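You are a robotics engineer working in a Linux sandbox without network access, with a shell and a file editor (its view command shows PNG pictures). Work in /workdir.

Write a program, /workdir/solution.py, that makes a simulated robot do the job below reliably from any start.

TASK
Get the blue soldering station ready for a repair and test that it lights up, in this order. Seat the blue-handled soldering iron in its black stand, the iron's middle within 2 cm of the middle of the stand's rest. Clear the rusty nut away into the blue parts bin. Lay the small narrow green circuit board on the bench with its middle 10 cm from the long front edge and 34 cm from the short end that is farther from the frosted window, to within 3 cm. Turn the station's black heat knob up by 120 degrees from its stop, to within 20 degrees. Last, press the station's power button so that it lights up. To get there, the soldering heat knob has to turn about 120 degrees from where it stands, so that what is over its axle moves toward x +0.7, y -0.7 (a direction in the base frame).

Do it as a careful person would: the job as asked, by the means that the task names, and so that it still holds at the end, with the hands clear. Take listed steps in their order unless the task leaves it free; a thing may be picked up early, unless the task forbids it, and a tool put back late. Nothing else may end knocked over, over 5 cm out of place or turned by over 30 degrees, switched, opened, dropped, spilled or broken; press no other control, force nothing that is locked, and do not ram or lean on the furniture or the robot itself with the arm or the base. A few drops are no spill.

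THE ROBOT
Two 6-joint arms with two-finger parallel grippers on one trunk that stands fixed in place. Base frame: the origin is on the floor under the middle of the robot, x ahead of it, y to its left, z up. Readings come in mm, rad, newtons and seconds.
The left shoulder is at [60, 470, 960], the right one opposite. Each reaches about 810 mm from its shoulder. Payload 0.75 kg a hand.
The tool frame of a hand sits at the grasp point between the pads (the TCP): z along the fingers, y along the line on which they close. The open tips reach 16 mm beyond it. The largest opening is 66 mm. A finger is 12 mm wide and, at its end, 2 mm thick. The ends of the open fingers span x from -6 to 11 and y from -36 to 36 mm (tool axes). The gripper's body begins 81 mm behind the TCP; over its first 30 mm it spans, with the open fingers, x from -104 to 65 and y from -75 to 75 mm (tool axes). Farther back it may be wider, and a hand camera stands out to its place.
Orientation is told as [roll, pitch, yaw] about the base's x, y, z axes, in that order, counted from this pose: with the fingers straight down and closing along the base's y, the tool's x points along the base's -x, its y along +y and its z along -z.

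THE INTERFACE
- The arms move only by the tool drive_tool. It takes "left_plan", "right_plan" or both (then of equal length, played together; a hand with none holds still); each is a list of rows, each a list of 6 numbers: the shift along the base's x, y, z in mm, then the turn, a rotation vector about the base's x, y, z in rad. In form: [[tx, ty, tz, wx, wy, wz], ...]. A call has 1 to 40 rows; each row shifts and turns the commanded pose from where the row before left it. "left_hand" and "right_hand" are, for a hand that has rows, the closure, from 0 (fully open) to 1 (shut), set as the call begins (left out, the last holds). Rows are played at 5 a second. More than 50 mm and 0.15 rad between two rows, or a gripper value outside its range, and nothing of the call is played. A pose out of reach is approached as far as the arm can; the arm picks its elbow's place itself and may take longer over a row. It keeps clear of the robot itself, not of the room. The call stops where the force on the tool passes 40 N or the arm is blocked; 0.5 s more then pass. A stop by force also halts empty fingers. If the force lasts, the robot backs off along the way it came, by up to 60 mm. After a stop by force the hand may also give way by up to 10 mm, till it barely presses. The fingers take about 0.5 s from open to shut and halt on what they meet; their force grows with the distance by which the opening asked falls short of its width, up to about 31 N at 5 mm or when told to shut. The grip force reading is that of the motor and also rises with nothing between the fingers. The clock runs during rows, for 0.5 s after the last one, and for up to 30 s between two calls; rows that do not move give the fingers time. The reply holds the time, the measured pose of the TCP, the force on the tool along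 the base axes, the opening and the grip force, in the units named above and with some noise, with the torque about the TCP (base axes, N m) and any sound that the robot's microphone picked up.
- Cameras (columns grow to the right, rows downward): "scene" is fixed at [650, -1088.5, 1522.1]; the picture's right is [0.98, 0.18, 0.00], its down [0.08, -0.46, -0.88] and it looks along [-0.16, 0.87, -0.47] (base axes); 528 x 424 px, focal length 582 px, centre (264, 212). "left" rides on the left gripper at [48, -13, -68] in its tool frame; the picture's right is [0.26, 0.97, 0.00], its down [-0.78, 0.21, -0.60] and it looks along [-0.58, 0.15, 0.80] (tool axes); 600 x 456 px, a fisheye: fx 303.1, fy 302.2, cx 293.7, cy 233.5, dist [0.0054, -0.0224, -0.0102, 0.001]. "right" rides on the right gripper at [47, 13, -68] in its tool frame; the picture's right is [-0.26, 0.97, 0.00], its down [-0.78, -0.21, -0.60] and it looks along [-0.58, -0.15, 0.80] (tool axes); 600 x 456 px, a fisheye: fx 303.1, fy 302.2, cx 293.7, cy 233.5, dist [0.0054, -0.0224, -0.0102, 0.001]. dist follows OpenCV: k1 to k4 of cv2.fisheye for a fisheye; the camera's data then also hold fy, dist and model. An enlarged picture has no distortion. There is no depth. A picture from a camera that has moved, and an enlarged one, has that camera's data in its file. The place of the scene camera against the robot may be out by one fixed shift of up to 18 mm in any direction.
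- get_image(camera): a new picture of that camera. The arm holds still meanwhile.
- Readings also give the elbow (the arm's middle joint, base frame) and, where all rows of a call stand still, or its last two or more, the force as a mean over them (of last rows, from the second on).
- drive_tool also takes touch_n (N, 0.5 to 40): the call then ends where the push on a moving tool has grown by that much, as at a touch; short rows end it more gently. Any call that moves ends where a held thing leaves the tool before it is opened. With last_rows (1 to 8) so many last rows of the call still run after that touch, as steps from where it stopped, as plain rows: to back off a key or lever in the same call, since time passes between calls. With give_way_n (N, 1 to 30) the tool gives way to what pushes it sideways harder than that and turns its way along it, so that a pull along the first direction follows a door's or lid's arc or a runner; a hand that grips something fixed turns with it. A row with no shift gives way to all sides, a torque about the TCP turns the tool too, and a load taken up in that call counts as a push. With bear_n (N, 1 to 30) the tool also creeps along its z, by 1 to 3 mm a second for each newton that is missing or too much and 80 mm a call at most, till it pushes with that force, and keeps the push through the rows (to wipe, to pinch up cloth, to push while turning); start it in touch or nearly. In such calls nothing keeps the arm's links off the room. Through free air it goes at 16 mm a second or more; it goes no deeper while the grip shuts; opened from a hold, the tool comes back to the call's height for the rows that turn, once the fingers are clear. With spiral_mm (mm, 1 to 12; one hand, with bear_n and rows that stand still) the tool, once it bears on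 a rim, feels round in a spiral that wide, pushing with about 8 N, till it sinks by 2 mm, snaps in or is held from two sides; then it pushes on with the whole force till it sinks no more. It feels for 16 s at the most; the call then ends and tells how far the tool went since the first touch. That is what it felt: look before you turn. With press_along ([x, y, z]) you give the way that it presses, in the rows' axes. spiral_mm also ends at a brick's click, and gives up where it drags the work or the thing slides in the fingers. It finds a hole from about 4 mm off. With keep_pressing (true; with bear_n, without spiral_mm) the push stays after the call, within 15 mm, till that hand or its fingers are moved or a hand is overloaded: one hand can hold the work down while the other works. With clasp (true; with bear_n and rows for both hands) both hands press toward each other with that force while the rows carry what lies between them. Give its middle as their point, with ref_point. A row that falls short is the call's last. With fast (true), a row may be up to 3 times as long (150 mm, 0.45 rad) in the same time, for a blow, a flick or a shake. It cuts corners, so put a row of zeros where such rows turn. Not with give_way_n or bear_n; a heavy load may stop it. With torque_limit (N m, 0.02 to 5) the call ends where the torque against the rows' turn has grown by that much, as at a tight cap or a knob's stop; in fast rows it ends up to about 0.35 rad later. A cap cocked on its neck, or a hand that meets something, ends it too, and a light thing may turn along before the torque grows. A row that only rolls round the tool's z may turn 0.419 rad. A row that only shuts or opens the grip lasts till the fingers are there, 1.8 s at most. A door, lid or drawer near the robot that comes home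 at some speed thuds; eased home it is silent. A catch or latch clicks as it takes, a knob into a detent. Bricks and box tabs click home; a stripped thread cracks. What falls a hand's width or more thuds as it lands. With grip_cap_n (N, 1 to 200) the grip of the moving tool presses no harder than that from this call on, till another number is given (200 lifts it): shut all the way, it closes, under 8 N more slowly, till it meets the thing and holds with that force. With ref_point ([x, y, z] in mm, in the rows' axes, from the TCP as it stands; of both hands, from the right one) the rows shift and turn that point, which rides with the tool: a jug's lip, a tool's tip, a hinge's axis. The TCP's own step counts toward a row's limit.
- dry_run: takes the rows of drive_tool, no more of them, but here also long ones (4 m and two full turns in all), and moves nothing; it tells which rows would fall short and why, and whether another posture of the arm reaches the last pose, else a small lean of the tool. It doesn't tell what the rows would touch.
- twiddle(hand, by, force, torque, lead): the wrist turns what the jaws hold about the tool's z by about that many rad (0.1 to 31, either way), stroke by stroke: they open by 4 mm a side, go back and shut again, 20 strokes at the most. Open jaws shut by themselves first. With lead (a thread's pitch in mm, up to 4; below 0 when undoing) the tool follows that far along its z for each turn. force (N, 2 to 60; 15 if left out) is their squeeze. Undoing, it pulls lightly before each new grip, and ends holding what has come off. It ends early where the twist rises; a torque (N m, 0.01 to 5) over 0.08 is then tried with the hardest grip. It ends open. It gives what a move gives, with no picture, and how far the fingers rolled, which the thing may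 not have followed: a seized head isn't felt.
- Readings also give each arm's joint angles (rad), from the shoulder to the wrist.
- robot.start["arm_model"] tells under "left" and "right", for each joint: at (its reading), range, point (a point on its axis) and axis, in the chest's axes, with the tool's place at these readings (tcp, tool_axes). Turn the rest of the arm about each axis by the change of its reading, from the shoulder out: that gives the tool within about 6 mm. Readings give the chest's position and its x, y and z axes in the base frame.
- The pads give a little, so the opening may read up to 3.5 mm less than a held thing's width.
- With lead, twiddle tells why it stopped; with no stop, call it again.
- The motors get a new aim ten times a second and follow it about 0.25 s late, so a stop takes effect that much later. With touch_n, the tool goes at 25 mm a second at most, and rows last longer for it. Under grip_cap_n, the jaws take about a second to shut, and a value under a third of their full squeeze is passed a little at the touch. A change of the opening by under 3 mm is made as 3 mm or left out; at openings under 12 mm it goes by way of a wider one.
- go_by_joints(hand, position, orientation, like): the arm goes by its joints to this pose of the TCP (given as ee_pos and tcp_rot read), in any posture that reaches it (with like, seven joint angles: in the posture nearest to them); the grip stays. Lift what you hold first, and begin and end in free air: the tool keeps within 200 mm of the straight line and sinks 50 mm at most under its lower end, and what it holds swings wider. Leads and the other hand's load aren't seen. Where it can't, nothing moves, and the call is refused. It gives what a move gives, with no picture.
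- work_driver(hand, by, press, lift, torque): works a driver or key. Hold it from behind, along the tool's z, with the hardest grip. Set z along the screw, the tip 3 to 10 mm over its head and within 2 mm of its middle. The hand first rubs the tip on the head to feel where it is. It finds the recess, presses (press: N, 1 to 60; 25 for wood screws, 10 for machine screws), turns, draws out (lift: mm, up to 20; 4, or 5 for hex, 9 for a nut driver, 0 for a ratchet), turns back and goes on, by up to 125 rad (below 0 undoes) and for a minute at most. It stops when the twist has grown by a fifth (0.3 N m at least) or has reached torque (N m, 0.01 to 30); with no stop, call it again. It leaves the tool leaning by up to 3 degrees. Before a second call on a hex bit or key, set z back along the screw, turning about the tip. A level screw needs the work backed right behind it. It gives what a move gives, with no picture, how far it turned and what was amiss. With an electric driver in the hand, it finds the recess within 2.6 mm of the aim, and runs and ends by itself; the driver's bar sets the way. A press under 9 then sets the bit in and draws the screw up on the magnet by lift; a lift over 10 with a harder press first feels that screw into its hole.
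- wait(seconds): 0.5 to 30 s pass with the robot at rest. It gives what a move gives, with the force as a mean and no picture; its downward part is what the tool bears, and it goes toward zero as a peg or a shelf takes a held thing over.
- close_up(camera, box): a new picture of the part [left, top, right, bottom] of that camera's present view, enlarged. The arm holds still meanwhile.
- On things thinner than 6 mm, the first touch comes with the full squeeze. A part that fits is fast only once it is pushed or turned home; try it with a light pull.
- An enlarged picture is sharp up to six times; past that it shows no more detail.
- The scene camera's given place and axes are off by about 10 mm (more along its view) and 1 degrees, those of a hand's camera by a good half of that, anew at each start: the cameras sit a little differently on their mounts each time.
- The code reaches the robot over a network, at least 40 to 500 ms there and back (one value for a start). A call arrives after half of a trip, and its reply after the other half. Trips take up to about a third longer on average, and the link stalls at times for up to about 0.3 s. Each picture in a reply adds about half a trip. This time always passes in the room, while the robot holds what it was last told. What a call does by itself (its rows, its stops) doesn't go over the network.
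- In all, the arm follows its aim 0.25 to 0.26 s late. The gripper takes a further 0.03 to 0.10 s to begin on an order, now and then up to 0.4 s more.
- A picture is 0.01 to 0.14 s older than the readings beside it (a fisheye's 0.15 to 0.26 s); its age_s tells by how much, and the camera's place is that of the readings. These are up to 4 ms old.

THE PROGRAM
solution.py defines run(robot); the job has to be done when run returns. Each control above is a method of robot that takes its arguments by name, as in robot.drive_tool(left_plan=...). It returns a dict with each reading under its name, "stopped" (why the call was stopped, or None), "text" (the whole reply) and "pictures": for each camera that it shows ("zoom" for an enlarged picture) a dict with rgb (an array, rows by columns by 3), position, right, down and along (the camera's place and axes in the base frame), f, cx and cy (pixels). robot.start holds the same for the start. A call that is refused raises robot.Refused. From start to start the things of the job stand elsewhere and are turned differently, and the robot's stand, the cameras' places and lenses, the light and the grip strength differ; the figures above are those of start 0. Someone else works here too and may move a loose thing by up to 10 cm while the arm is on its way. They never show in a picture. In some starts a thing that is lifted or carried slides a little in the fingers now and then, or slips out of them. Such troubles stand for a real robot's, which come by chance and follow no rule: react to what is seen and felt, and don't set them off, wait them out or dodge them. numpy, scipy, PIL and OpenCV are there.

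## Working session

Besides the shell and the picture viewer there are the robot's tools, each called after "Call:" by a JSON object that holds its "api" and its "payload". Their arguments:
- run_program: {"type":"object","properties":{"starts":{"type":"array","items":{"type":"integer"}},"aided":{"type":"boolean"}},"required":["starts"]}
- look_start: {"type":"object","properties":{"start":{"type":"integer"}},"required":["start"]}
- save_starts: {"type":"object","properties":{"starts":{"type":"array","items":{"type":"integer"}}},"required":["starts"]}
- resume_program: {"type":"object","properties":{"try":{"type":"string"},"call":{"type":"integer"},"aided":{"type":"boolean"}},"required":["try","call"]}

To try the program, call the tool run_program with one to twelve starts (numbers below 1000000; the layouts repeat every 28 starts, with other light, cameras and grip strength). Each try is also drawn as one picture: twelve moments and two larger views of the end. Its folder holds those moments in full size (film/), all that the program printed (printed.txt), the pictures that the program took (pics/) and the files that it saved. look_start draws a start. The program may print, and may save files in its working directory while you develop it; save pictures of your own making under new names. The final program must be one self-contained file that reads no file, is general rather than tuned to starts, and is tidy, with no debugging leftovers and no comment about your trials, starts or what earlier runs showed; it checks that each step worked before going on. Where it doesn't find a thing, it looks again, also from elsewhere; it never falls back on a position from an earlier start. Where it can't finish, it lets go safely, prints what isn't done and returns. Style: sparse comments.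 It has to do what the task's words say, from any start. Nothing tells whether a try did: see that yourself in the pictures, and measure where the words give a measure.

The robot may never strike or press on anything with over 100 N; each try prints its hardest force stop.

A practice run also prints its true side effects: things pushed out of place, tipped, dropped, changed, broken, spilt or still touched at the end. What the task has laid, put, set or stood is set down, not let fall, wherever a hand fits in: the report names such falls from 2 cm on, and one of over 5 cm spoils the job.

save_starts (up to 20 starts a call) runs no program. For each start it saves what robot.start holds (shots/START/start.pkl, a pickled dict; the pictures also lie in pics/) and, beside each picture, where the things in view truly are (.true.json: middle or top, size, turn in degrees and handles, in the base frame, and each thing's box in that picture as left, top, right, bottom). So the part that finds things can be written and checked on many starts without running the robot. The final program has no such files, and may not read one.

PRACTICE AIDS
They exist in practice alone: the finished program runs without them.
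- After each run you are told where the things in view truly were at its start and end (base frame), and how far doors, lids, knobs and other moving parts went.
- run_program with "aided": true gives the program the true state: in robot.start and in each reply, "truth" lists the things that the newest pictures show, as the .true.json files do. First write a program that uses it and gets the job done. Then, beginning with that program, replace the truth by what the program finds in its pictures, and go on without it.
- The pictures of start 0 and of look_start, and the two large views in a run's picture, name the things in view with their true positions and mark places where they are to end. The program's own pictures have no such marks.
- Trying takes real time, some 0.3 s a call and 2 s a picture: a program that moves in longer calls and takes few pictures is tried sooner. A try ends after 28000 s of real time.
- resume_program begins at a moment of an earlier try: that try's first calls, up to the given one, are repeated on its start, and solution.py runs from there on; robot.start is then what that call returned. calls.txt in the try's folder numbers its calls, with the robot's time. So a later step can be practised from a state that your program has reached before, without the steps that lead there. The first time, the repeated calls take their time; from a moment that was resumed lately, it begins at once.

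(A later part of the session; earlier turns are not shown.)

```bash
cd /workdir && ls -la . dev src && cat dev/build.sh && wc -l src/*.py
```

```text
.:
total 152
drwxr-xr-x   8 agent agent   4096 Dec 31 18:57 .
drwxr-xr-x  22 root  root    4096 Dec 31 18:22 ..
drwxr-xr-x  13 agent agent   4096 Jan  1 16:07 dev
drwxr-xr-x   2 agent agent   4096 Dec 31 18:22 pics
drwxr-xr-x 364 agent agent  12288 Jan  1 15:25 runs
drwxr-xr-x  42 agent agent   4096 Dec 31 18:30 shots
-rw-r--r--   1 agent agent 100688 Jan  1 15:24 solution.py
drwxr-xr-x   2 agent agent   4096 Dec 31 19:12 src
drwxr-xr-x   3 agent agent   4096 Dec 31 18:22 start0

dev:
total 93100
drwxr-xr-x 13 agent agent     4096 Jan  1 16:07 .
drwxr-xr-x  8 agent agent     4096 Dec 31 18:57 ..
-rw-r--r--  1 agent agent   626251 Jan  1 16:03 a.png
-rw-r--r--  1 agent agent   842503 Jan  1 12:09 b.png
-rw-r--r--  1 agent agent  1650604 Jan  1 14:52 b1.png
-rw-r--r--  1 agent agent 24913080 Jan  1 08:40 b1013.pkl
-rw-r--r--  1 agent agent 25732258 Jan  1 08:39 b1120.pkl
-rw-r--r--  1 agent agent   966007 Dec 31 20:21 b2.png
-rw-r--r--  1 agent agent 12603670 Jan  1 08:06 b2032.pkl
-rw-r--r--  1 agent agent     3998 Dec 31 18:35 base.py
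-rw-r--r--  1 agent agent      733 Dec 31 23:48 bin1.py
-rw-r--r--  1 agent agent     3187 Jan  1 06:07 blind.py
-rwxr-xr-x  1 agent agent      355 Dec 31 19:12 build.sh
-rw-r--r--  1 agent agent     1129 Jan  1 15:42 cal1.py
-rw-r--r--  1 agent agent     1207 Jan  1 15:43 cal2.py
-rw-r--r--  1 agent agent     1427 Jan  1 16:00 cal3.py
-rw-r--r--  1 agent agent     1408 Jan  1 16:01 cal4.py
-rw-r--r--  1 agent agent     1116 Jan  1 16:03 cal5.py
-rw-r--r--  1 agent agent     2027 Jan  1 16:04 cal6.py
-rw-r--r--  1 agent agent     1817 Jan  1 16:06 cal7.py
-rw-r--r--  1 agent agent     1878 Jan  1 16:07 cal8.py
-rw-r--r--  1 agent agent   524621 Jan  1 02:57 close.pkl
-rw-r--r--  1 agent agent     1809 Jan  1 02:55 close.py
-rw-r--r--  1 agent agent     1019 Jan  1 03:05 close2.py
-rw-r--r--  1 agent agent     1147 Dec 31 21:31 collect.py
-rw-r--r--  1 agent agent     1665 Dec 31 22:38 cov.py
-rw-r--r--  1 agent agent      429 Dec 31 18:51 data.py
-rw-r--r--  1 agent agent      801 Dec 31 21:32 dir1.py
-rw-r--r--  1 agent agent     1061 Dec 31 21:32 dir2.py
-rw-r--r--  1 agent agent    31824 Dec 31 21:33 dir3.pkl
-rw-r--r--  1 agent agent     1664 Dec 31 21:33 dir3.py
-rw-r--r--  1 agent agent      483 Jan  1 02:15 dir4.py
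-rw-r--r--  1 agent agent      330 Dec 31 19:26 ed.py
-rw-r--r--  1 agent agent      309 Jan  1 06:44 ends.py
-rw-r--r--  1 agent agent     1318 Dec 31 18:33 ex1.py
-rw-r--r--  1 agent agent     1525 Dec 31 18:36 ex2.py
-rw-r--r--  1 agent agent     2307 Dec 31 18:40 ex3.py
-rw-r--r--  1 agent agent     2920 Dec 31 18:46 ex4.py
-rw-r--r--  1 agent agent      993 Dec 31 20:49 exp_press.py
-rw-r--r--  1 agent agent      754 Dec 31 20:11 exp_seat.py
-rw-r--r--  1 agent agent    93144 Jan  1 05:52 final_030.py
-rw-r--r--  1 agent agent    93247 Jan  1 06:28 final_033.py
-rw-r--r--  1 agent agent    95248 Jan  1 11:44 final_045.py
-rw-r--r--  1 agent agent     1328 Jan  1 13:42 fl1.py
-rw-r--r--  1 agent agent      923 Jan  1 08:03 grips.py
-rw-r--r--  1 agent agent     1132 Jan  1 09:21 harness.py
-rw-r--r--  1 agent agent      586 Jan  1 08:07 inject.py
-rw-r--r--  1 agent agent      806 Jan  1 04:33 knobmove.py
-rw-r--r--  1 agent agent   211405 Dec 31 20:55 lag2.pkl
-rw-r--r--  1 agent agent     2085 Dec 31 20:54 lag2.py
-rw-r--r--  1 agent agent      939 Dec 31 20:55 lag3.py
-rw-r--r--  1 agent agent     1469 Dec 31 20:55 lag4.py
-rw-r--r--  1 agent agent     2120 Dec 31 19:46 lagfit.py
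-rw-r--r--  1 agent agent     1341 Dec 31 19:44 lagtrace.py
-rw-r--r--  1 agent agent      239 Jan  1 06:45 lastpic.py
-rw-r--r--  1 agent agent     1479 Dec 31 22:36 lead1.py
-rw-r--r--  1 agent agent      556 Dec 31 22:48 lead2.py
-rw-r--r--  1 agent agent      470 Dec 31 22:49 lead3.py
-rw-r--r--  1 agent agent      533 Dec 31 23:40 lead4.py
-rw-r--r--  1 agent agent      997 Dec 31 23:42 lead5.py
-rw-r--r--  1 agent agent     2980 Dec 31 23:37 lead_old_draft.py
-rw-r--r--  1 agent agent     4314 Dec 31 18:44 loc0.py
-rw-r--r--  1 agent agent     1509 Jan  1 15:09 loc10.py
-rw-r--r--  1 agent agent     1438 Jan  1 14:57 loc9.py
-rw-r--r--  1 agent agent  3124517 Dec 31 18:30 m_right0.png
-rw-r--r--  1 agent agent  3213316 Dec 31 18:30 m_right12.png
-rw-r--r--  1 agent agent  1093344 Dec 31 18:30 m_right24.png
-rw-r--r--  1 agent agent  3596042 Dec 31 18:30 m_scene0.png
-rw-r--r--  1 agent agent  3600429 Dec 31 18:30 m_scene12.png
-rw-r--r--  1 agent agent  1244032 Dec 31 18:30 m_scene24.png
-rw-r--r--  1 agent agent      845 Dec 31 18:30 mont.py
-rw-r--r--  1 agent agent     4781 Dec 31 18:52 mounts.pkl
-rw-r--r--  1 agent agent     1022 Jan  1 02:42 nutstat.py
-rw-r--r--  1 agent agent     8145 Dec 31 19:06 off.pkl
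-rw-r--r--  1 agent agent      809 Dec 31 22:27 ov.py
-rw-r--r--  1 agent agent     2236 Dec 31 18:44 p006.pkl
-rw-r--r--  1 agent agent     2292 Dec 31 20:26 p1.py
-rw-r--r--  1 agent agent     1107 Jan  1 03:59 p11.py
-rw-r--r--  1 agent agent     1160 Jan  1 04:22 p12.py
-rw-r--r--  1 agent agent      760 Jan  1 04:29 p13.py
-rw-r--r--  1 agent agent     1184 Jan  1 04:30 p14.py
-rw-r--r--  1 agent agent      555 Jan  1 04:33 p15.py
-rw-r--r--  1 agent agent     1451 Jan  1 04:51 p16.py
-rw-r--r--  1 agent agent     1080 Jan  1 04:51 p17.py
-rw-r--r--  1 agent agent     1148 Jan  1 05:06 p18.py
-rw-r--r--  1 agent agent     1027 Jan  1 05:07 p19.py
-rw-r--r--  1 agent agent      766 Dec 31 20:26 p2.py
-rw-r--r--  1 agent agent      943 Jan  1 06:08 p20.py
-rw-r--r--  1 agent agent     1162 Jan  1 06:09 p21.py
-rw-r--r--  1 agent agent      510 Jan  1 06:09 p22.py
-rw-r--r--  1 agent agent     1235 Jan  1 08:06 p23.py
-rw-r--r--  1 agent agent     1095 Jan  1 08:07 p24.py
-rw-r--r--  1 agent agent     1397 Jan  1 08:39 p25.py
-rw-r--r--  1 agent agent     2062 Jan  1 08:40 p26.py
-rw-r--r--  1 agent agent     1295 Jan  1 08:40 p27.py
-rw-r--r--  1 agent agent     1109 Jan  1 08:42 p28.py
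-rw-r--r--  1 agent agent     1709 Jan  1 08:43 p29.py
-rw-r--r--  1 agent agent      624 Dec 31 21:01 p3.py
-rw-r--r--  1 agent agent     1124 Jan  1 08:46 p30.py
-rw-r--r--  1 agent agent      645 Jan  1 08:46 p31.py
-rw-r--r--  1 agent agent      661 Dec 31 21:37 p4.py
-rw-r--r--  1 agent agent     1209 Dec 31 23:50 p5.py
-rw-r--r--  1 agent agent      659 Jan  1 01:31 p6.py
-rw-r--r--  1 agent agent     1233 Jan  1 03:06 p7.py
-rw-r--r--  1 agent agent      494 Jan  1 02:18 p8.py
-rw-r--r--  1 agent agent     1097 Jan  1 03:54 p9.py
-rw-r--r--  1 agent agent 10454731 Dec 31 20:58 pan.pkl
-rw-r--r--  1 agent agent      543 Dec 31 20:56 pan.py
-rw-r--r--  1 agent agent     1684 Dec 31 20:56 pan2.py
-rw-r--r--  1 agent agent     1216 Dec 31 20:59 pan3.py
-rw-r--r--  1 agent agent      465 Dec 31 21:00 pan4.py
-rw-r--r--  1 agent agent      679 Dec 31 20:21 pics.py
-rw-r--r--  1 agent agent     1452 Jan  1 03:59 plan.py
-rw-r--r--  1 agent agent     3106 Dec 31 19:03 prep.py
-rw-r--r--  1 agent agent     3255 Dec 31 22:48 replay.py
-rw-r--r--  1 agent agent     1134 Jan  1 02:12 rs.py
-rw-r--r--  1 agent agent     1059 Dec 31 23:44 seat5.py
-rw-r--r--  1 agent agent     1165 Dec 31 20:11 seatsum.py
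-rw-r--r--  1 agent agent     1153 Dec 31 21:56 seq.py
drwxr-xr-x  2 agent agent     4096 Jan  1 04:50 sets
-rw-r--r--  1 agent agent     1135 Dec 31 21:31 sets.py
drwxr-xr-x  2 agent agent     4096 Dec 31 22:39 src_018
drwxr-xr-x  2 agent agent     4096 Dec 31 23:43 src_020
drwxr-xr-x  2 agent agent     4096 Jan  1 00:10 src_021
drwxr-xr-x  2 agent agent     4096 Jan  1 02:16 src_023
drwxr-xr-x  2 agent agent     4096 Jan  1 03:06 src_025
drwxr-xr-x  2 agent agent     4096 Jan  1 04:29 src_027
drwxr-xr-x  2 agent agent     4096 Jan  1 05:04 src_028
drwxr-xr-x  2 agent agent     4096 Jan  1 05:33 src_029
drwxr-xr-x  2 agent agent     4096 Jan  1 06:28 src_032
drwxr-xr-x  2 agent agent     4096 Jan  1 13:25 src_045
-rw-r--r--  1 agent agent     1104 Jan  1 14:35 st2.py
-rw-r--r--  1 agent agent      494 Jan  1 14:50 st3.py
-rw-r--r--  1 agent agent     1153 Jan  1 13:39 stat1.py
-rw-r--r--  1 agent agent     1855 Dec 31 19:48 survey_eval.py
-rw-r--r--  1 agent agent      967 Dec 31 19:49 sv.py
-rw-r--r--  1 agent agent      616 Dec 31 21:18 swept.py
-rwxr-xr-x  1 agent agent      521 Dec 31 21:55 t.sh
-rw-r--r--  1 agent agent      877 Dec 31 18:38 t1.py
-rw-r--r--  1 agent agent      863 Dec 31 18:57 t10.py
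-rw-r--r--  1 agent agent     1071 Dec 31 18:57 t11.py
-rw-r--r--  1 agent agent     1352 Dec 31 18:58 t12.py
-rw-r--r--  1 agent agent      643 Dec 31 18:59 t13.py
-rw-r--r--  1 agent agent      651 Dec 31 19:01 t14.py
-rw-r--r--  1 agent agent     1482 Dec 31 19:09 t15.py
-rw-r--r--  1 agent agent      603 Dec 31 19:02 t16.py
-rw-r--r--  1 agent agent      567 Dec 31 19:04 t17.py
-rw-r--r--  1 agent agent      823 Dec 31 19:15 t18.py
-rw-r--r--  1 agent agent     1236 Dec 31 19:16 t19.py
-rw-r--r--  1 agent agent      562 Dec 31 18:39 t2.py
-rw-r--r--  1 agent agent      807 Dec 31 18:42 t3.py
-rw-r--r--  1 agent agent      929 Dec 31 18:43 t4.py
-rw-r--r--  1 agent agent      796 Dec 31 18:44 t5.py
-rw-r--r--  1 agent agent     1558 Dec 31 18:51 t6.py
-rw-r--r--  1 agent agent      554 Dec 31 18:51 t7.py
-rw-r--r--  1 agent agent     2764 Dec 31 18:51 t8.py
-rw-r--r--  1 agent agent      724 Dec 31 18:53 t9.py
-rwxr-xr-x  1 agent agent      480 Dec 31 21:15 tr.sh
-rw-r--r--  1 agent agent      459 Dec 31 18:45 truth.py
-rw-r--r--  1 agent agent     4489 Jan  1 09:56 wrap.py

src:
total 108
drwxr-xr-x 2 agent agent  4096 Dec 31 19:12 .
drwxr-xr-x 8 agent agent  4096 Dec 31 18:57 ..
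-rw-r--r-- 1 agent agent  2875 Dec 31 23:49 a_kin.py
-rw-r--r-- 1 agent agent 11841 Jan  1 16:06 b_view.py
-rw-r--r-- 1 agent agent 20242 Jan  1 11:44 c_things.py
-rw-r--r-- 1 agent agent  7218 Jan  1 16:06 d_arm.py
-rw-r--r-- 1 agent agent 20173 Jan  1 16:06 e_cell.py
-rw-r--r-- 1 agent agent 34046 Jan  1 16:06 f_job.py
#!/bin/bash
# build.sh [final]: the practice build sends its chatter to trace.txt
cd /workdir
if [ "$1" = final ]; then cat src/*.py > solution.py; else
{ cat src/*.py; sed 's/\bprint(/_say(/g' dev/wrap.py; cat <<'PY'
def _say(*a):
    with open('trace.txt','a') as f: print(*a,file=f)
PY
} > solution.py; fi
python3 -c "exec(open('solution.py').read())"
  101 src/a_kin.py
  223 src/b_view.py
  370 src/c_things.py
  152 src/d_arm.py
  364 src/e_cell.py
  648 src/f_job.py
 1858 total
```

```bash
cd /workdir && cat src/a_kin.py src/b_view.py src/d_arm.py
```

```text
"""Ready the soldering station: iron into its stand, nut into the bin, board to its place, heat up, power on."""
import contextlib
import copy
import functools
import itertools

import cv2
import numpy as np
from scipy.optimize import least_squares
from scipy.sparse.csgraph import connected_components, minimum_spanning_tree
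from scipy.spatial import cKDTree
from scipy.spatial.transform import Rotation

TOP = 900.0
UP = np.array([0.0, 0.0, 1.0])


class Trouble(Exception):
    pass


def unit(v):
    return np.asarray(v, float) / np.linalg.norm(v)


def degrees(first, last, step):
    return np.radians(np.arange(first, last + step / 2, step))


def bearing(v):
    return np.arctan2(v[1], v[0])


def turn(axis, angle):
    return Rotation.from_rotvec(unit(axis) * angle).as_matrix()


def rotvec(R):
    return Rotation.from_matrix(R).as_rotvec()


def rx(a):
    c, s = np.cos(a), np.sin(a)
    return np.array([[1, 0, 0], [0, c, -s], [0, s, c]])


def ry(a):
    c, s = np.cos(a), np.sin(a)
    return np.array([[c, 0, s], [0, 1, 0], [-s, 0, c]])


def rz(a):
    c, s = np.cos(a), np.sin(a)
    return np.array([[c, -s, 0], [s, c, 0], [0, 0, 1]])


# ---------------------------------------------------------------- kinematics

DOWN = np.diag([-1.0, 1.0, -1.0])
SHOULDER = {"left": np.array([60, 470, 960.0]), "right": np.array([60, -470, 960.0])}
UPPER, KINK, FORE, HAND = np.hypot(60, 300), np.arctan2(60, 300), 300.0, 199.8


def hand_rot(heading, tilt=0.0):
    return rz(heading) @ ry(-tilt) @ DOWN


def chain(side, q):
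    """Elbow, wrist, TCP and tool axes."""
    elbow = SHOULDER[side] + rz(q[0]) @ ry(q[1] + KINK) @ [0, 0, UPPER]
    fore = rz(q[0]) @ ry(q[1] + q[2] - np.pi / 2)
    wrist = elbow + fore[:, 0] * FORE
    R = fore @ rx(q[3]) @ ry(q[4]) @ rx(q[5]) @ ry(np.pi / 2)
    return elbow, wrist, wrist + R[:, 2] * HAND, R


def fk(side, q):
    return chain(side, q)[2:]


def ik(side, p, R):
    w = p - R[:, 2] * HAND - SHOULDER[side]
    cos = (w @ w - UPPER**2 - FORE**2) / (2 * UPPER * FORE)
    if cos >= 1:
        return None
    bend, q0 = np.arccos(cos), np.arctan2(w[1], w[0])
    q1 = np.arctan2(np.hypot(w[0], w[1]), w[2]) - np.arctan2(FORE * np.sin(bend), UPPER + FORE * cos) - KINK
    M = (rz(q0) @ ry(q1 + bend + KINK - np.pi / 2)).T @ R @ ry(-np.pi / 2)
    return np.array([q0, q1, bend + KINK, np.arctan2(M[1, 0], -M[2, 0]),
                     np.arccos(np.clip(M[0, 0], -1, 1)), np.arctan2(M[0, 1], M[0, 2])])


def nearest(side, p, R):
    """Joint angles for this pose, drawn in toward the shoulder if the arm is too short."""
    w = p - R[:, 2] * HAND - SHOULDER[side]
    return ik(side, p - w * max(0, 1 - (UPPER + FORE - 3) / np.linalg.norm(w)), R)


def read_pose(side, reply):
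    R = Rotation.from_euler("xyz", reply[side + "_tcp_rot"]).as_matrix() @ DOWN
    return np.array(reply[side + "_ee_pos"], float), R


# ---------------------------------------------------------------- cameras

# Cross-sections of a finger in the tool frame: z, x from, x to, y from, y to (y counted from the pad).
FINGER = np.array([[16, -0.4, 9.5, 0, 1.5], [-32, -17, 18.5, 4.2, 23.4], [-52, -27, 27.5, 6, 26], [-70, -27, 27, 7.5, 26]])
FINGERTIP = np.array([[15.1, 14.5, -14], [9.5, 0.2, 16], [-0.4, 0, 16], [-10.6, 2.6, -14]])
MAP_ORIGIN, MAP_SIZE = np.array([120.0, -620.0]), (800, 900)


def blur(image, sigma):
    return cv2.GaussianBlur(np.asarray(image, np.float32), (0, 0), sigma)


def morph(mask, op, size):
    kernel = cv2.getStructuringElement(cv2.MORPH_ELLIPSE, (size, size))
    return cv2.morphologyEx(mask.astype(np.uint8), op, kernel) > 0


def wire(corners, n=5):
    """Points along all lines between the corners, since a fisheye bends them."""
    return np.concatenate([np.linspace(a, b, n) for a, b in itertools.combinations(np.asarray(corners, float), 2)])


class Camera:
    """A hand's fisheye: its lens, its place on the hand and the colour in which it sees the bench."""

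    def __init__(self, picture, tool):
        self.f = np.array([picture["f"], picture["fy"]])
        self.centre = np.array([picture["cx"], picture["cy"]])
        self.angle = np.linspace(0, 1.45, 300)
        self.radius = self.angle * np.polyval([*picture["dist"][::-1], 1], self.angle**2)
        height, width = picture["rgb"].shape[:2]
        grid = np.dstack(np.meshgrid(np.arange(width), np.arange(height)))
        self.disc = np.linalg.norm((grid - self.centre) / self.f, axis=2) < 1.02
        axes = Rotation.from_matrix(np.c_[picture["right"], picture["down"], picture["along"]]).as_matrix()
        self.p, self.R = tool[1].T @ (picture["position"] - tool[0]), tool[1].T @ axes
        self.first_image, self.tint = picture["rgb"], None

    def pixel(self, X):
        r = np.hypot(X[..., 0], X[..., 1]) + 1e-9
        scale = np.interp(np.arctan2(r, X[..., 2]), self.angle, self.radius, right=4) / r
        return self.centre + self.f * X[..., :2] * scale[..., None]

    def ray(self, pixel):
        xy = (pixel - self.centre) / self.f
        r = np.linalg.norm(xy, axis=-1, keepdims=True) + 1e-9
        angle = np.interp(r, self.radius, self.angle)
        return np.concatenate([np.sin(angle) * xy / r, np.cos(angle)], -1)

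    def calibrate(self, images, gap):
        """Fit the mount to the open fingers, the only broad thing that is dark in all the images."""
        light = np.max([blur(image.max(2), 0.7) for image in (self.first_image, *images)], 0)
        dim = light < (np.percentile(light[100:330, 100:500], 10) + np.median(light[100:200, 200:400])) / 2
        broad = morph(dim, cv2.MORPH_OPEN, 3) & morph(morph(dim, cv2.MORPH_OPEN, 15), cv2.MORPH_DILATE, 11)
        dark = np.zeros(light.shape, np.uint8)
        dark[40:330, 60:540] = broad[40:330, 60:540]
        contours = sorted(cv2.findContours(dark, cv2.RETR_EXTERNAL, cv2.CHAIN_APPROX_NONE)[0], key=cv2.contourArea)[-2:]
        tips = []
        for contour, s in zip(sorted((c[:, 0] for c in contours), key=lambda c: c[:, 0].mean()), (-1, 1)):
            apex = contour[np.argmax(contour @ [-s, -0.9])]
            model = (FINGERTIP + [0, gap / 2, 0]) * [1, s, 1]
            model = np.array([np.interp(np.linspace(0, 3, 10), range(4), axis) for axis in model.T]).T
            tips.append((contour[np.linalg.norm(contour - apex, axis=1) < 62], model))

        def mount(x):
            return self.p + x[:3], Rotation.from_rotvec(x[3:] / 100).as_matrix() @ self.R

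        def misfit(x):
            p, R = mount(x)
            out = []
            for seen, model in tips:
                line = self.pixel((model - p) @ R)
                step, off = np.diff(line, axis=0), seen[:, None] - line[:-1]
                off = off - np.clip((off * step).sum(-1) / (step**2).sum(-1), 0, 1)[..., None] * step
                signed = np.linalg.norm(off, axis=-1) * np.sign(off[..., 0] * step[:, 1] - off[..., 1] * step[:, 0])
                out.append(signed[np.arange(len(seen)), np.abs(signed).argmin(1)])
            return np.concatenate(out + [x[:3] * 0.6, x[3:] * 3])

        fit = least_squares(misfit, least_squares(misfit, np.zeros(6), loss="soft_l1", f_scale=3).x, loss="cauchy")
        if len(tips) < 2 or np.percentile(np.abs(fit.fun), 80) > 1:
            return False
        self.p, self.R = mount(fit.x)
        return True

    def learn_tint(self, images):
        rgb = np.concatenate([blur(image, 1.5)[self.disc][::7] for image in images]) + 2
        rgb = rgb[rgb[:, 1] > 0.6 * np.percentile(rgb[:, 1], 90)]
        chroma = np.log(rgb[:, [0, 2]] / rgb[:, [1]])
        warmth = chroma[:, 0] - chroma[:, 1]
        self.tint = np.median(chroma[warmth > np.percentile(warmth, 75)], 0)
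        for _ in range(5):
            self.tint = np.median(chroma[np.linalg.norm(chroma - self.tint, axis=1) < 0.08], 0)

    def fingers(self, gap):
        mask = np.zeros(self.disc.shape, np.uint8)
        for s, k in itertools.product((-1, 1), range(len(FINGER) - 1)):
            corners = [(x, s * (gap / 2 + y), c[0]) for c in FINGER[k:k + 2] for x in c[1:3] for y in c[3:5]]
            outline = cv2.convexHull(self.pixel((wire(corners) - self.p) @ self.R).astype(np.int32))
            cv2.fillConvexPoly(mask, outline, 1)
        return morph(mask, cv2.MORPH_DILATE, 9)


def offset_doubt(side, q, angle, shift):
    """Covariance of joint offsets that turn the hand by about that angle, yet shift the TCP only that far."""
    J = np.array([(fk(side, q + e)[0] - fk(side, q)[0]) / 1e-5 for e in np.eye(6) * 1e-5]).T
    return np.linalg.inv(np.eye(6) / angle**2 + J.T @ J / shift**2)


class View:
    """A picture with its colours told relative to the bench's wood, and the pose it was taken from."""

    def __init__(self, side, camera, image, q, gap, offset):
        self.side, self.camera, self.image, self.q, self.gap = side, camera, image, q, gap
        rgb = blur(image, 0.8) + 2
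        self.red, self.blue = np.moveaxis(np.log(rgb[..., [0, 2]] / rgb[..., [1]]) - camera.tint, 2, 0).astype(np.float32)
        woody = (np.abs(blur(self.red, 1.5)) < 0.09) & (np.abs(blur(self.blue, 1.5)) < 0.11) & camera.disc
        fingers = camera.fingers(gap)
        sample = rgb[..., 1][woody & ~fingers]
        self.light = np.log(rgb[..., 1] / (np.median(sample) if len(sample) > 2000 else 150))
        self.wood = woody & (self.light > -0.6)
        self.seen = camera.disc & ~(fingers & ~morph(self.wood, cv2.MORPH_OPEN, 5))
        self.colours = colours(self)
        self.place(offset)

    def pose(self, offset):
        p, R = fk(self.side, self.q + offset)
        return p + R @ self.camera.p, R @ self.camera.R

    def place(self, offset):
        self.offset = offset
        self.p, self.R = self.pose(offset)

    def pixel(self, X):
        return self.camera.pixel((X - self.p) @ self.R)

    def sample(self, image, X):
        """Values of the image where the points X appear; zero outside the picture."""
        px = np.rint(self.pixel(X)).astype(int)
        x, y = px[..., 0], px[..., 1]
        inside = (x >= 0) & (y >= 0) & (x < image.shape[1]) & (y < image.shape[0])
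        return image[y * inside, x * inside] * inside

    def grain(self):
        """The wood's grain seen from above at 1 mm a pixel, and how well each pixel is seen."""
        axes = [MAP_ORIGIN[i] + np.arange(1.5, MAP_SIZE[i], 4) for i in (0, 1)]
        X = np.dstack(np.meshgrid(*axes, [TOP]))
        px = cv2.resize(self.pixel(X).astype(np.float32), MAP_SIZE)
        footprint = ((X - self.p) ** 2).sum(-1) / (self.p[2] - TOP) / self.camera.f[0]
        footprint = cv2.resize(footprint.astype(np.float32), MAP_SIZE)
        thin = self.light < cv2.morphologyEx(self.light, cv2.MORPH_CLOSE, np.ones((7, 7))) - 0.35
        clean = morph(self.wood & self.seen & ~thin, cv2.MORPH_ERODE, 7).astype(np.uint8)
        mask = (cv2.remap(clean, px, None, cv2.INTER_NEAREST) * (footprint < 3)).astype(np.float32)
        flat = cv2.remap(self.light, px, None, cv2.INTER_LINEAR) * mask
        fine, coarse = (blur(flat, s) / (blur(mask, s) + 1e-4) for s in (1, 4))
        return np.clip((fine - coarse) * mask, -0.05, 0.05), mask / np.maximum(footprint, 0.7) ** 2


def match_grain(first, second, reach, half=20):
    """Patches of the first grain found again in the second: places in both, and the weight of the match."""
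    shared = cv2.blur(((first[1] > 0) & (second[1] > 0)).astype(np.float32), (2 * half + 1,) * 2)
    m, found = half + reach + 1, []
    for y, x in np.argwhere(shared[m:-m:half, m:-m:half] > 0.55) * half + m:
        score = cv2.matchTemplate(second[0][y - m:y + m + 1, x - m:x + m + 1],
                                  first[0][y - half:y + half + 1, x - half:x + half + 1], cv2.TM_CCOEFF_NORMED)
        _, best, _, (i, j) = cv2.minMaxLoc(score[1:-1, 1:-1])
        n = score[j:j + 3, i:i + 3].astype(float)
        twist = (n[2, 2] + n[0, 0] - n[0, 2] - n[2, 0]) / 4
        sharp = -np.array([[n[1, 2] + n[1, 0] - 2 * best, twist], [twist, n[2, 1] + n[0, 1] - 2 * best]])
        if best > 0.4 and n.max() <= best and np.linalg.det(sharp) > 1e-5:
            shift = np.clip(np.linalg.solve(sharp, [n[1, 2] - n[1, 0], n[2, 1] - n[0, 1]]) / 2, -1, 1) + [i - reach, j - reach]
            weight = np.linalg.cholesky(sharp * 6 / (1.05 - best)).T
            found.append([*(MAP_ORIGIN + [x, y]), *(MAP_ORIGIN + [x, y] + shift), *weight.ravel()])
    found = np.reshape(found, (-1, 8))
    return found[:, :2], found[:, 2:4], found[:, 4:].reshape(-1, 2, 2)


def align(views, cov, reaches, bench=None):
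    """Find the joint offsets at which the views' grain agrees, with each other or with the bench's map.

    Returns their covariance and, for each patch, whether it agrees."""
    prior = np.concatenate([view.offset for view in views])
    x, info = prior.copy(), np.linalg.inv(cov)

    def rays(view, xy):
        return (np.c_[xy, np.full(len(xy), TOP)] - view.p) @ view.R

    def land(pose, ray):
        ray = ray @ pose[1].T
        return pose[0][:2] + ray[:, :2] * (TOP - pose[0][2]) / ray[:, 2:]

    def misfit(x):
        poses = [view.pose(offset) for view, offset in zip(views, x.reshape(-1, 6))]
        out = []
        for a, b, ray_a, ray_b, weight in links:
            gap = land(poses[a], ray_a) - (land(poses[b], ray_b) if b is not None else ray_b)
            scale = np.mean([(views[k].p[2] - TOP) / (poses[k][0][2] - TOP) for k in (a, b) if k is not None])
            out.append(np.einsum("nij,nj->ni", weight, gap) * scale)
        return np.concatenate(out)

    for reach in reaches:
        grains, links = [view.grain() for view in views], []
        for a, view in enumerate(views):
            for b in [None] if bench else range(a):
                here, there, weight = match_grain(grains[a], bench or grains[b], reach)
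                links.append((a, b, rays(view, here), there if bench else rays(views[b], there), weight))
        if sum(len(link[2]) for link in links) < 8:
            return cov, np.zeros(1, bool)
        for spread in np.geomspace(reach / 2, max(reach / 12, 0.8), 8):
            r = misfit(x)
            J = np.array([(misfit(x + e) - r).ravel() / 1e-5 for e in np.eye(len(x)) * 1e-5]).T
            trust = np.repeat(1 / (1 + (r**2).sum(1) / spread**2) ** 2, 2) / spread**2
            H = J.T @ (J * trust[:, None]) + info
            x = x - np.linalg.solve(H, J.T @ (trust * r.ravel()) + info @ (x - prior))
        for view, offset in zip(views, x.reshape(-1, 6)):
            view.place(offset)
    return np.linalg.inv(H), np.linalg.norm(misfit(x), axis=1) < 1.2


def merge_grain(views):
    grains = [view.grain() for view in views]
    weight = sum(w for _, w in grains)
    return sum(g * w for g, w in grains) / (weight + 1e-6), weight


# ---------------------------------------------------------------- arms

LOWER, UPPER_LIMIT = np.array([-2.5, -1.5, 0.33, -2.6, 0.25, -2.9]), np.array([2.5, 1.19, 2.7, 2.6, 2.16, 2.9])
OPEN = 66.0


def eased(n):
    t = np.arange(1, n + 1) / n
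    return 0.4 * t + 0.6 * t * t * (3 - 2 * t)


def span(first, second):
    """Distance and angle between two poses."""
    return np.linalg.norm(first[0] - second[0]), np.linalg.norm(rotvec(first[1] @ second[1].T))


class Arm:
    """Moves to true poses: it allows for the joints' offsets, found by the camera, and for their friction."""

    def __init__(self, robot, side):
        self.robot, self.side = robot, side
        self.camera = Camera(robot.start["pictures"][side], read_pose(side, robot.start))
        self.clicks = 0
        self.note(robot.start)
        self.aim, self.adrift, self.closure = self.read, True, 0.0
        self.offset, self.doubt, self.checked_at = np.zeros(6), offset_doubt(side, self.read, 0.06, 8), self.read
        self.load = None

    def note(self, reply):
        self.read = ik(self.side, *read_pose(self.side, reply))
        self.gap, self.squeeze = reply[self.side + "_finger_gap"], reply[self.side + "_finger_force"]
        self.clicks += str(reply.get("heard")).count("click")

    @property
    def q(self):
        return self.read + self.offset

    @property
    def pose(self):
        return fk(self.side, self.q)

    def solve(self, p, R):
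        q = ik(self.side, np.asarray(p, float), R)
        return q if q is not None and (q - self.offset > LOWER).all() and (q - self.offset < UPPER_LIMIT).all() else None

    def slack(self, q):
        """By how much each joint stays above its command when it last moved up, and when it last moved down."""
        lever = sum(np.hypot(*(p - SHOULDER[self.side])[:2]) for p in chain(self.side, q)[:3]) / 300
        return np.array([[-2.6, 3.5 * lever - 9.4, 2, -2, -2, -3], [2.6, 8.6 * lever + 10.6, 14, 2, 4, 3]]) / 1000

    def drive(self, aims, **options):
        """Command these joint angles in turn. Returns why the arm stopped short, or None."""
        poses = [fk(self.side, self.aim)]
        for start, end in zip([self.aim, *aims], aims):
            shift, angle = span(fk(self.side, start), fk(self.side, end))
            poses += [fk(self.side, q) for q in np.linspace(start, end, 2 + int(max(shift / 45, angle / 0.13)))[1:]]
        poses += [poses[-1]] * 2
        rows = [[*map(float, b[0] - a[0]), *map(float, rotvec(b[1] @ a[1].T))] for a, b in zip(poses, poses[1:])]
        for k in range(0, len(rows), 40):
            reply = self.robot.drive_tool(**{self.side + "_plan": rows[k:k + 40], self.side + "_hand": self.closure}, **options)
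            self.note(reply)
            if reply["stopped"] or "out of reach" in reply["text"]:
                self.aim, self.adrift = self.read - 0.7 * self.slack(self.read).mean(0), True
                return reply["stopped"] or "out of reach"
        self.aim = aims[-1]
        return None

    def follow(self, path, within=np.inf, tries=4, **options):
        """Go through these true joint angles, and correct till the TCP is within that many mm of the last."""
        path, stops, bias = np.array(path), 0, np.zeros(6)
        while tries:
            q, lag, aims = self.read, self.read - self.aim, []
            for target in path - self.offset:
                limits = self.slack(target) + bias
                lag, q = np.clip(lag - 8 * (target - q), *limits), target
                aims.append(target - lag)
            stopped = self.drive(aims, **options)
            if stopped:
                # In a stretched arm friction alone can read as too much force, so such a stop earns a few more tries.
                stops += 1
                if stops > 4 or self.read[2] > 0.76 or "passed its limit" not in stopped:
                    return stopped
                path, within = path[np.linalg.norm(path - self.q, axis=1).argmin():], min(within, 4)
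                continue
            pinned, error = np.isclose(lag, limits).any(0), span(self.pose, fk(self.side, path[-1]))[0]
            if self.adrift:
                # After a stop the command is not known; the way the arm comes to rest tells it.
                self.aim, self.adrift = self.aim + pinned * (self.read - q), error > 3 or not pinned[1]
            else:
                bias = bias + 0.7 * pinned * (self.read - q)
            if error < within:
                break
            path, tries = path[-1:], tries - 1
        return None

    def glide(self, start, end, step=25):
        shift, angle = span(fk(self.side, start), fk(self.side, end))
        n = 1 + int(1.3 * max(shift / step, angle / 0.1, np.abs(end - start).max() / 0.13))
        return list(start + eased(n)[:, None] * (end - start))

    def line(self, start, end, step=8):
        """Joint angles along the straight way between two poses, or None if some are out of reach."""
        shift, angle = span(start, end)
        swing = rotvec(end[1] @ start[1].T)
        path = [self.solve(start[0] + t * (end[0] - start[0]), Rotation.from_rotvec(t * swing).as_matrix() @ start[1])
                for t in eased(1 + int(max(shift / step, angle / 0.06)))]
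        return None if any(q is None for q in path) else path

    def jump(self, p, R):
        angles = Rotation.from_matrix(R @ DOWN).as_euler("xyz")
        self.robot.go_by_joints(hand=self.side, position=[*map(float, p)], orientation=[*map(float, angles)])
        self.note(self.robot.wait(seconds=0.5))
        self.aim, self.adrift = ik(self.side, np.asarray(p, float), R), False

    def set_gap(self, gap):
        self.closure = float(np.clip(1 - gap / OPEN, 0, 1))
        self.drive([self.aim] * 3)

    def snap(self):
        return self.robot.get_image(camera=self.side)["pictures"][self.side]["rgb"], self.read, self.gap

    def calibrate(self, shots):
        images = [shot[0] for shot in shots]
        self.camera.learn_tint(images)
        return self.camera.calibrate(images, np.mean([shot[2] for shot in shots]))

    def view(self, shot):
        return View(self.side, self.camera, *shot, self.offset)


def padded(low, high, radius):
    """Balls that fill a box: centres and radii."""
    axes = []
    for a, b in zip(low, high):
        inset = min(radius, (b - a) / 2)
        axes.append(np.linspace(a + inset, b - inset, 1 + int(np.ceil((b - a - 2 * inset) / (1.3 * radius + 2)))))
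    return np.array([(*centre, radius) for centre in itertools.product(*axes)])


@functools.lru_cache(maxsize=None)
def hand_balls(side, gap):
    y = 13 if side == "right" else -13
    balls = [padded((-23, -75, -96), (31, 75, -70), 11), [(54, y, -78, 13), (38, y, -85, 12)],
             padded((-112, -24, -135), (-64, 24, -93), 14), padded((-64, -24, -135), (22, 24, -98), 17),
             [(0, 0, z, 32) for z in (-150, -175, -200)]]
    for z in (15, 12, 8, 3, -3, -10, -18, -27, -37, -48, -60):
        x0, x1, y0, y1 = (np.interp(-z, -FINGER[:, 0], column) for column in FINGER.T[1:])
        slab = padded((x0, y0 + gap / 2, z), (x1, y1 + gap / 2, z), min((y1 - y0) / 2, 7))
        balls += [slab, slab * [1, -1, 1, 1]]
    return np.concatenate(balls)
```

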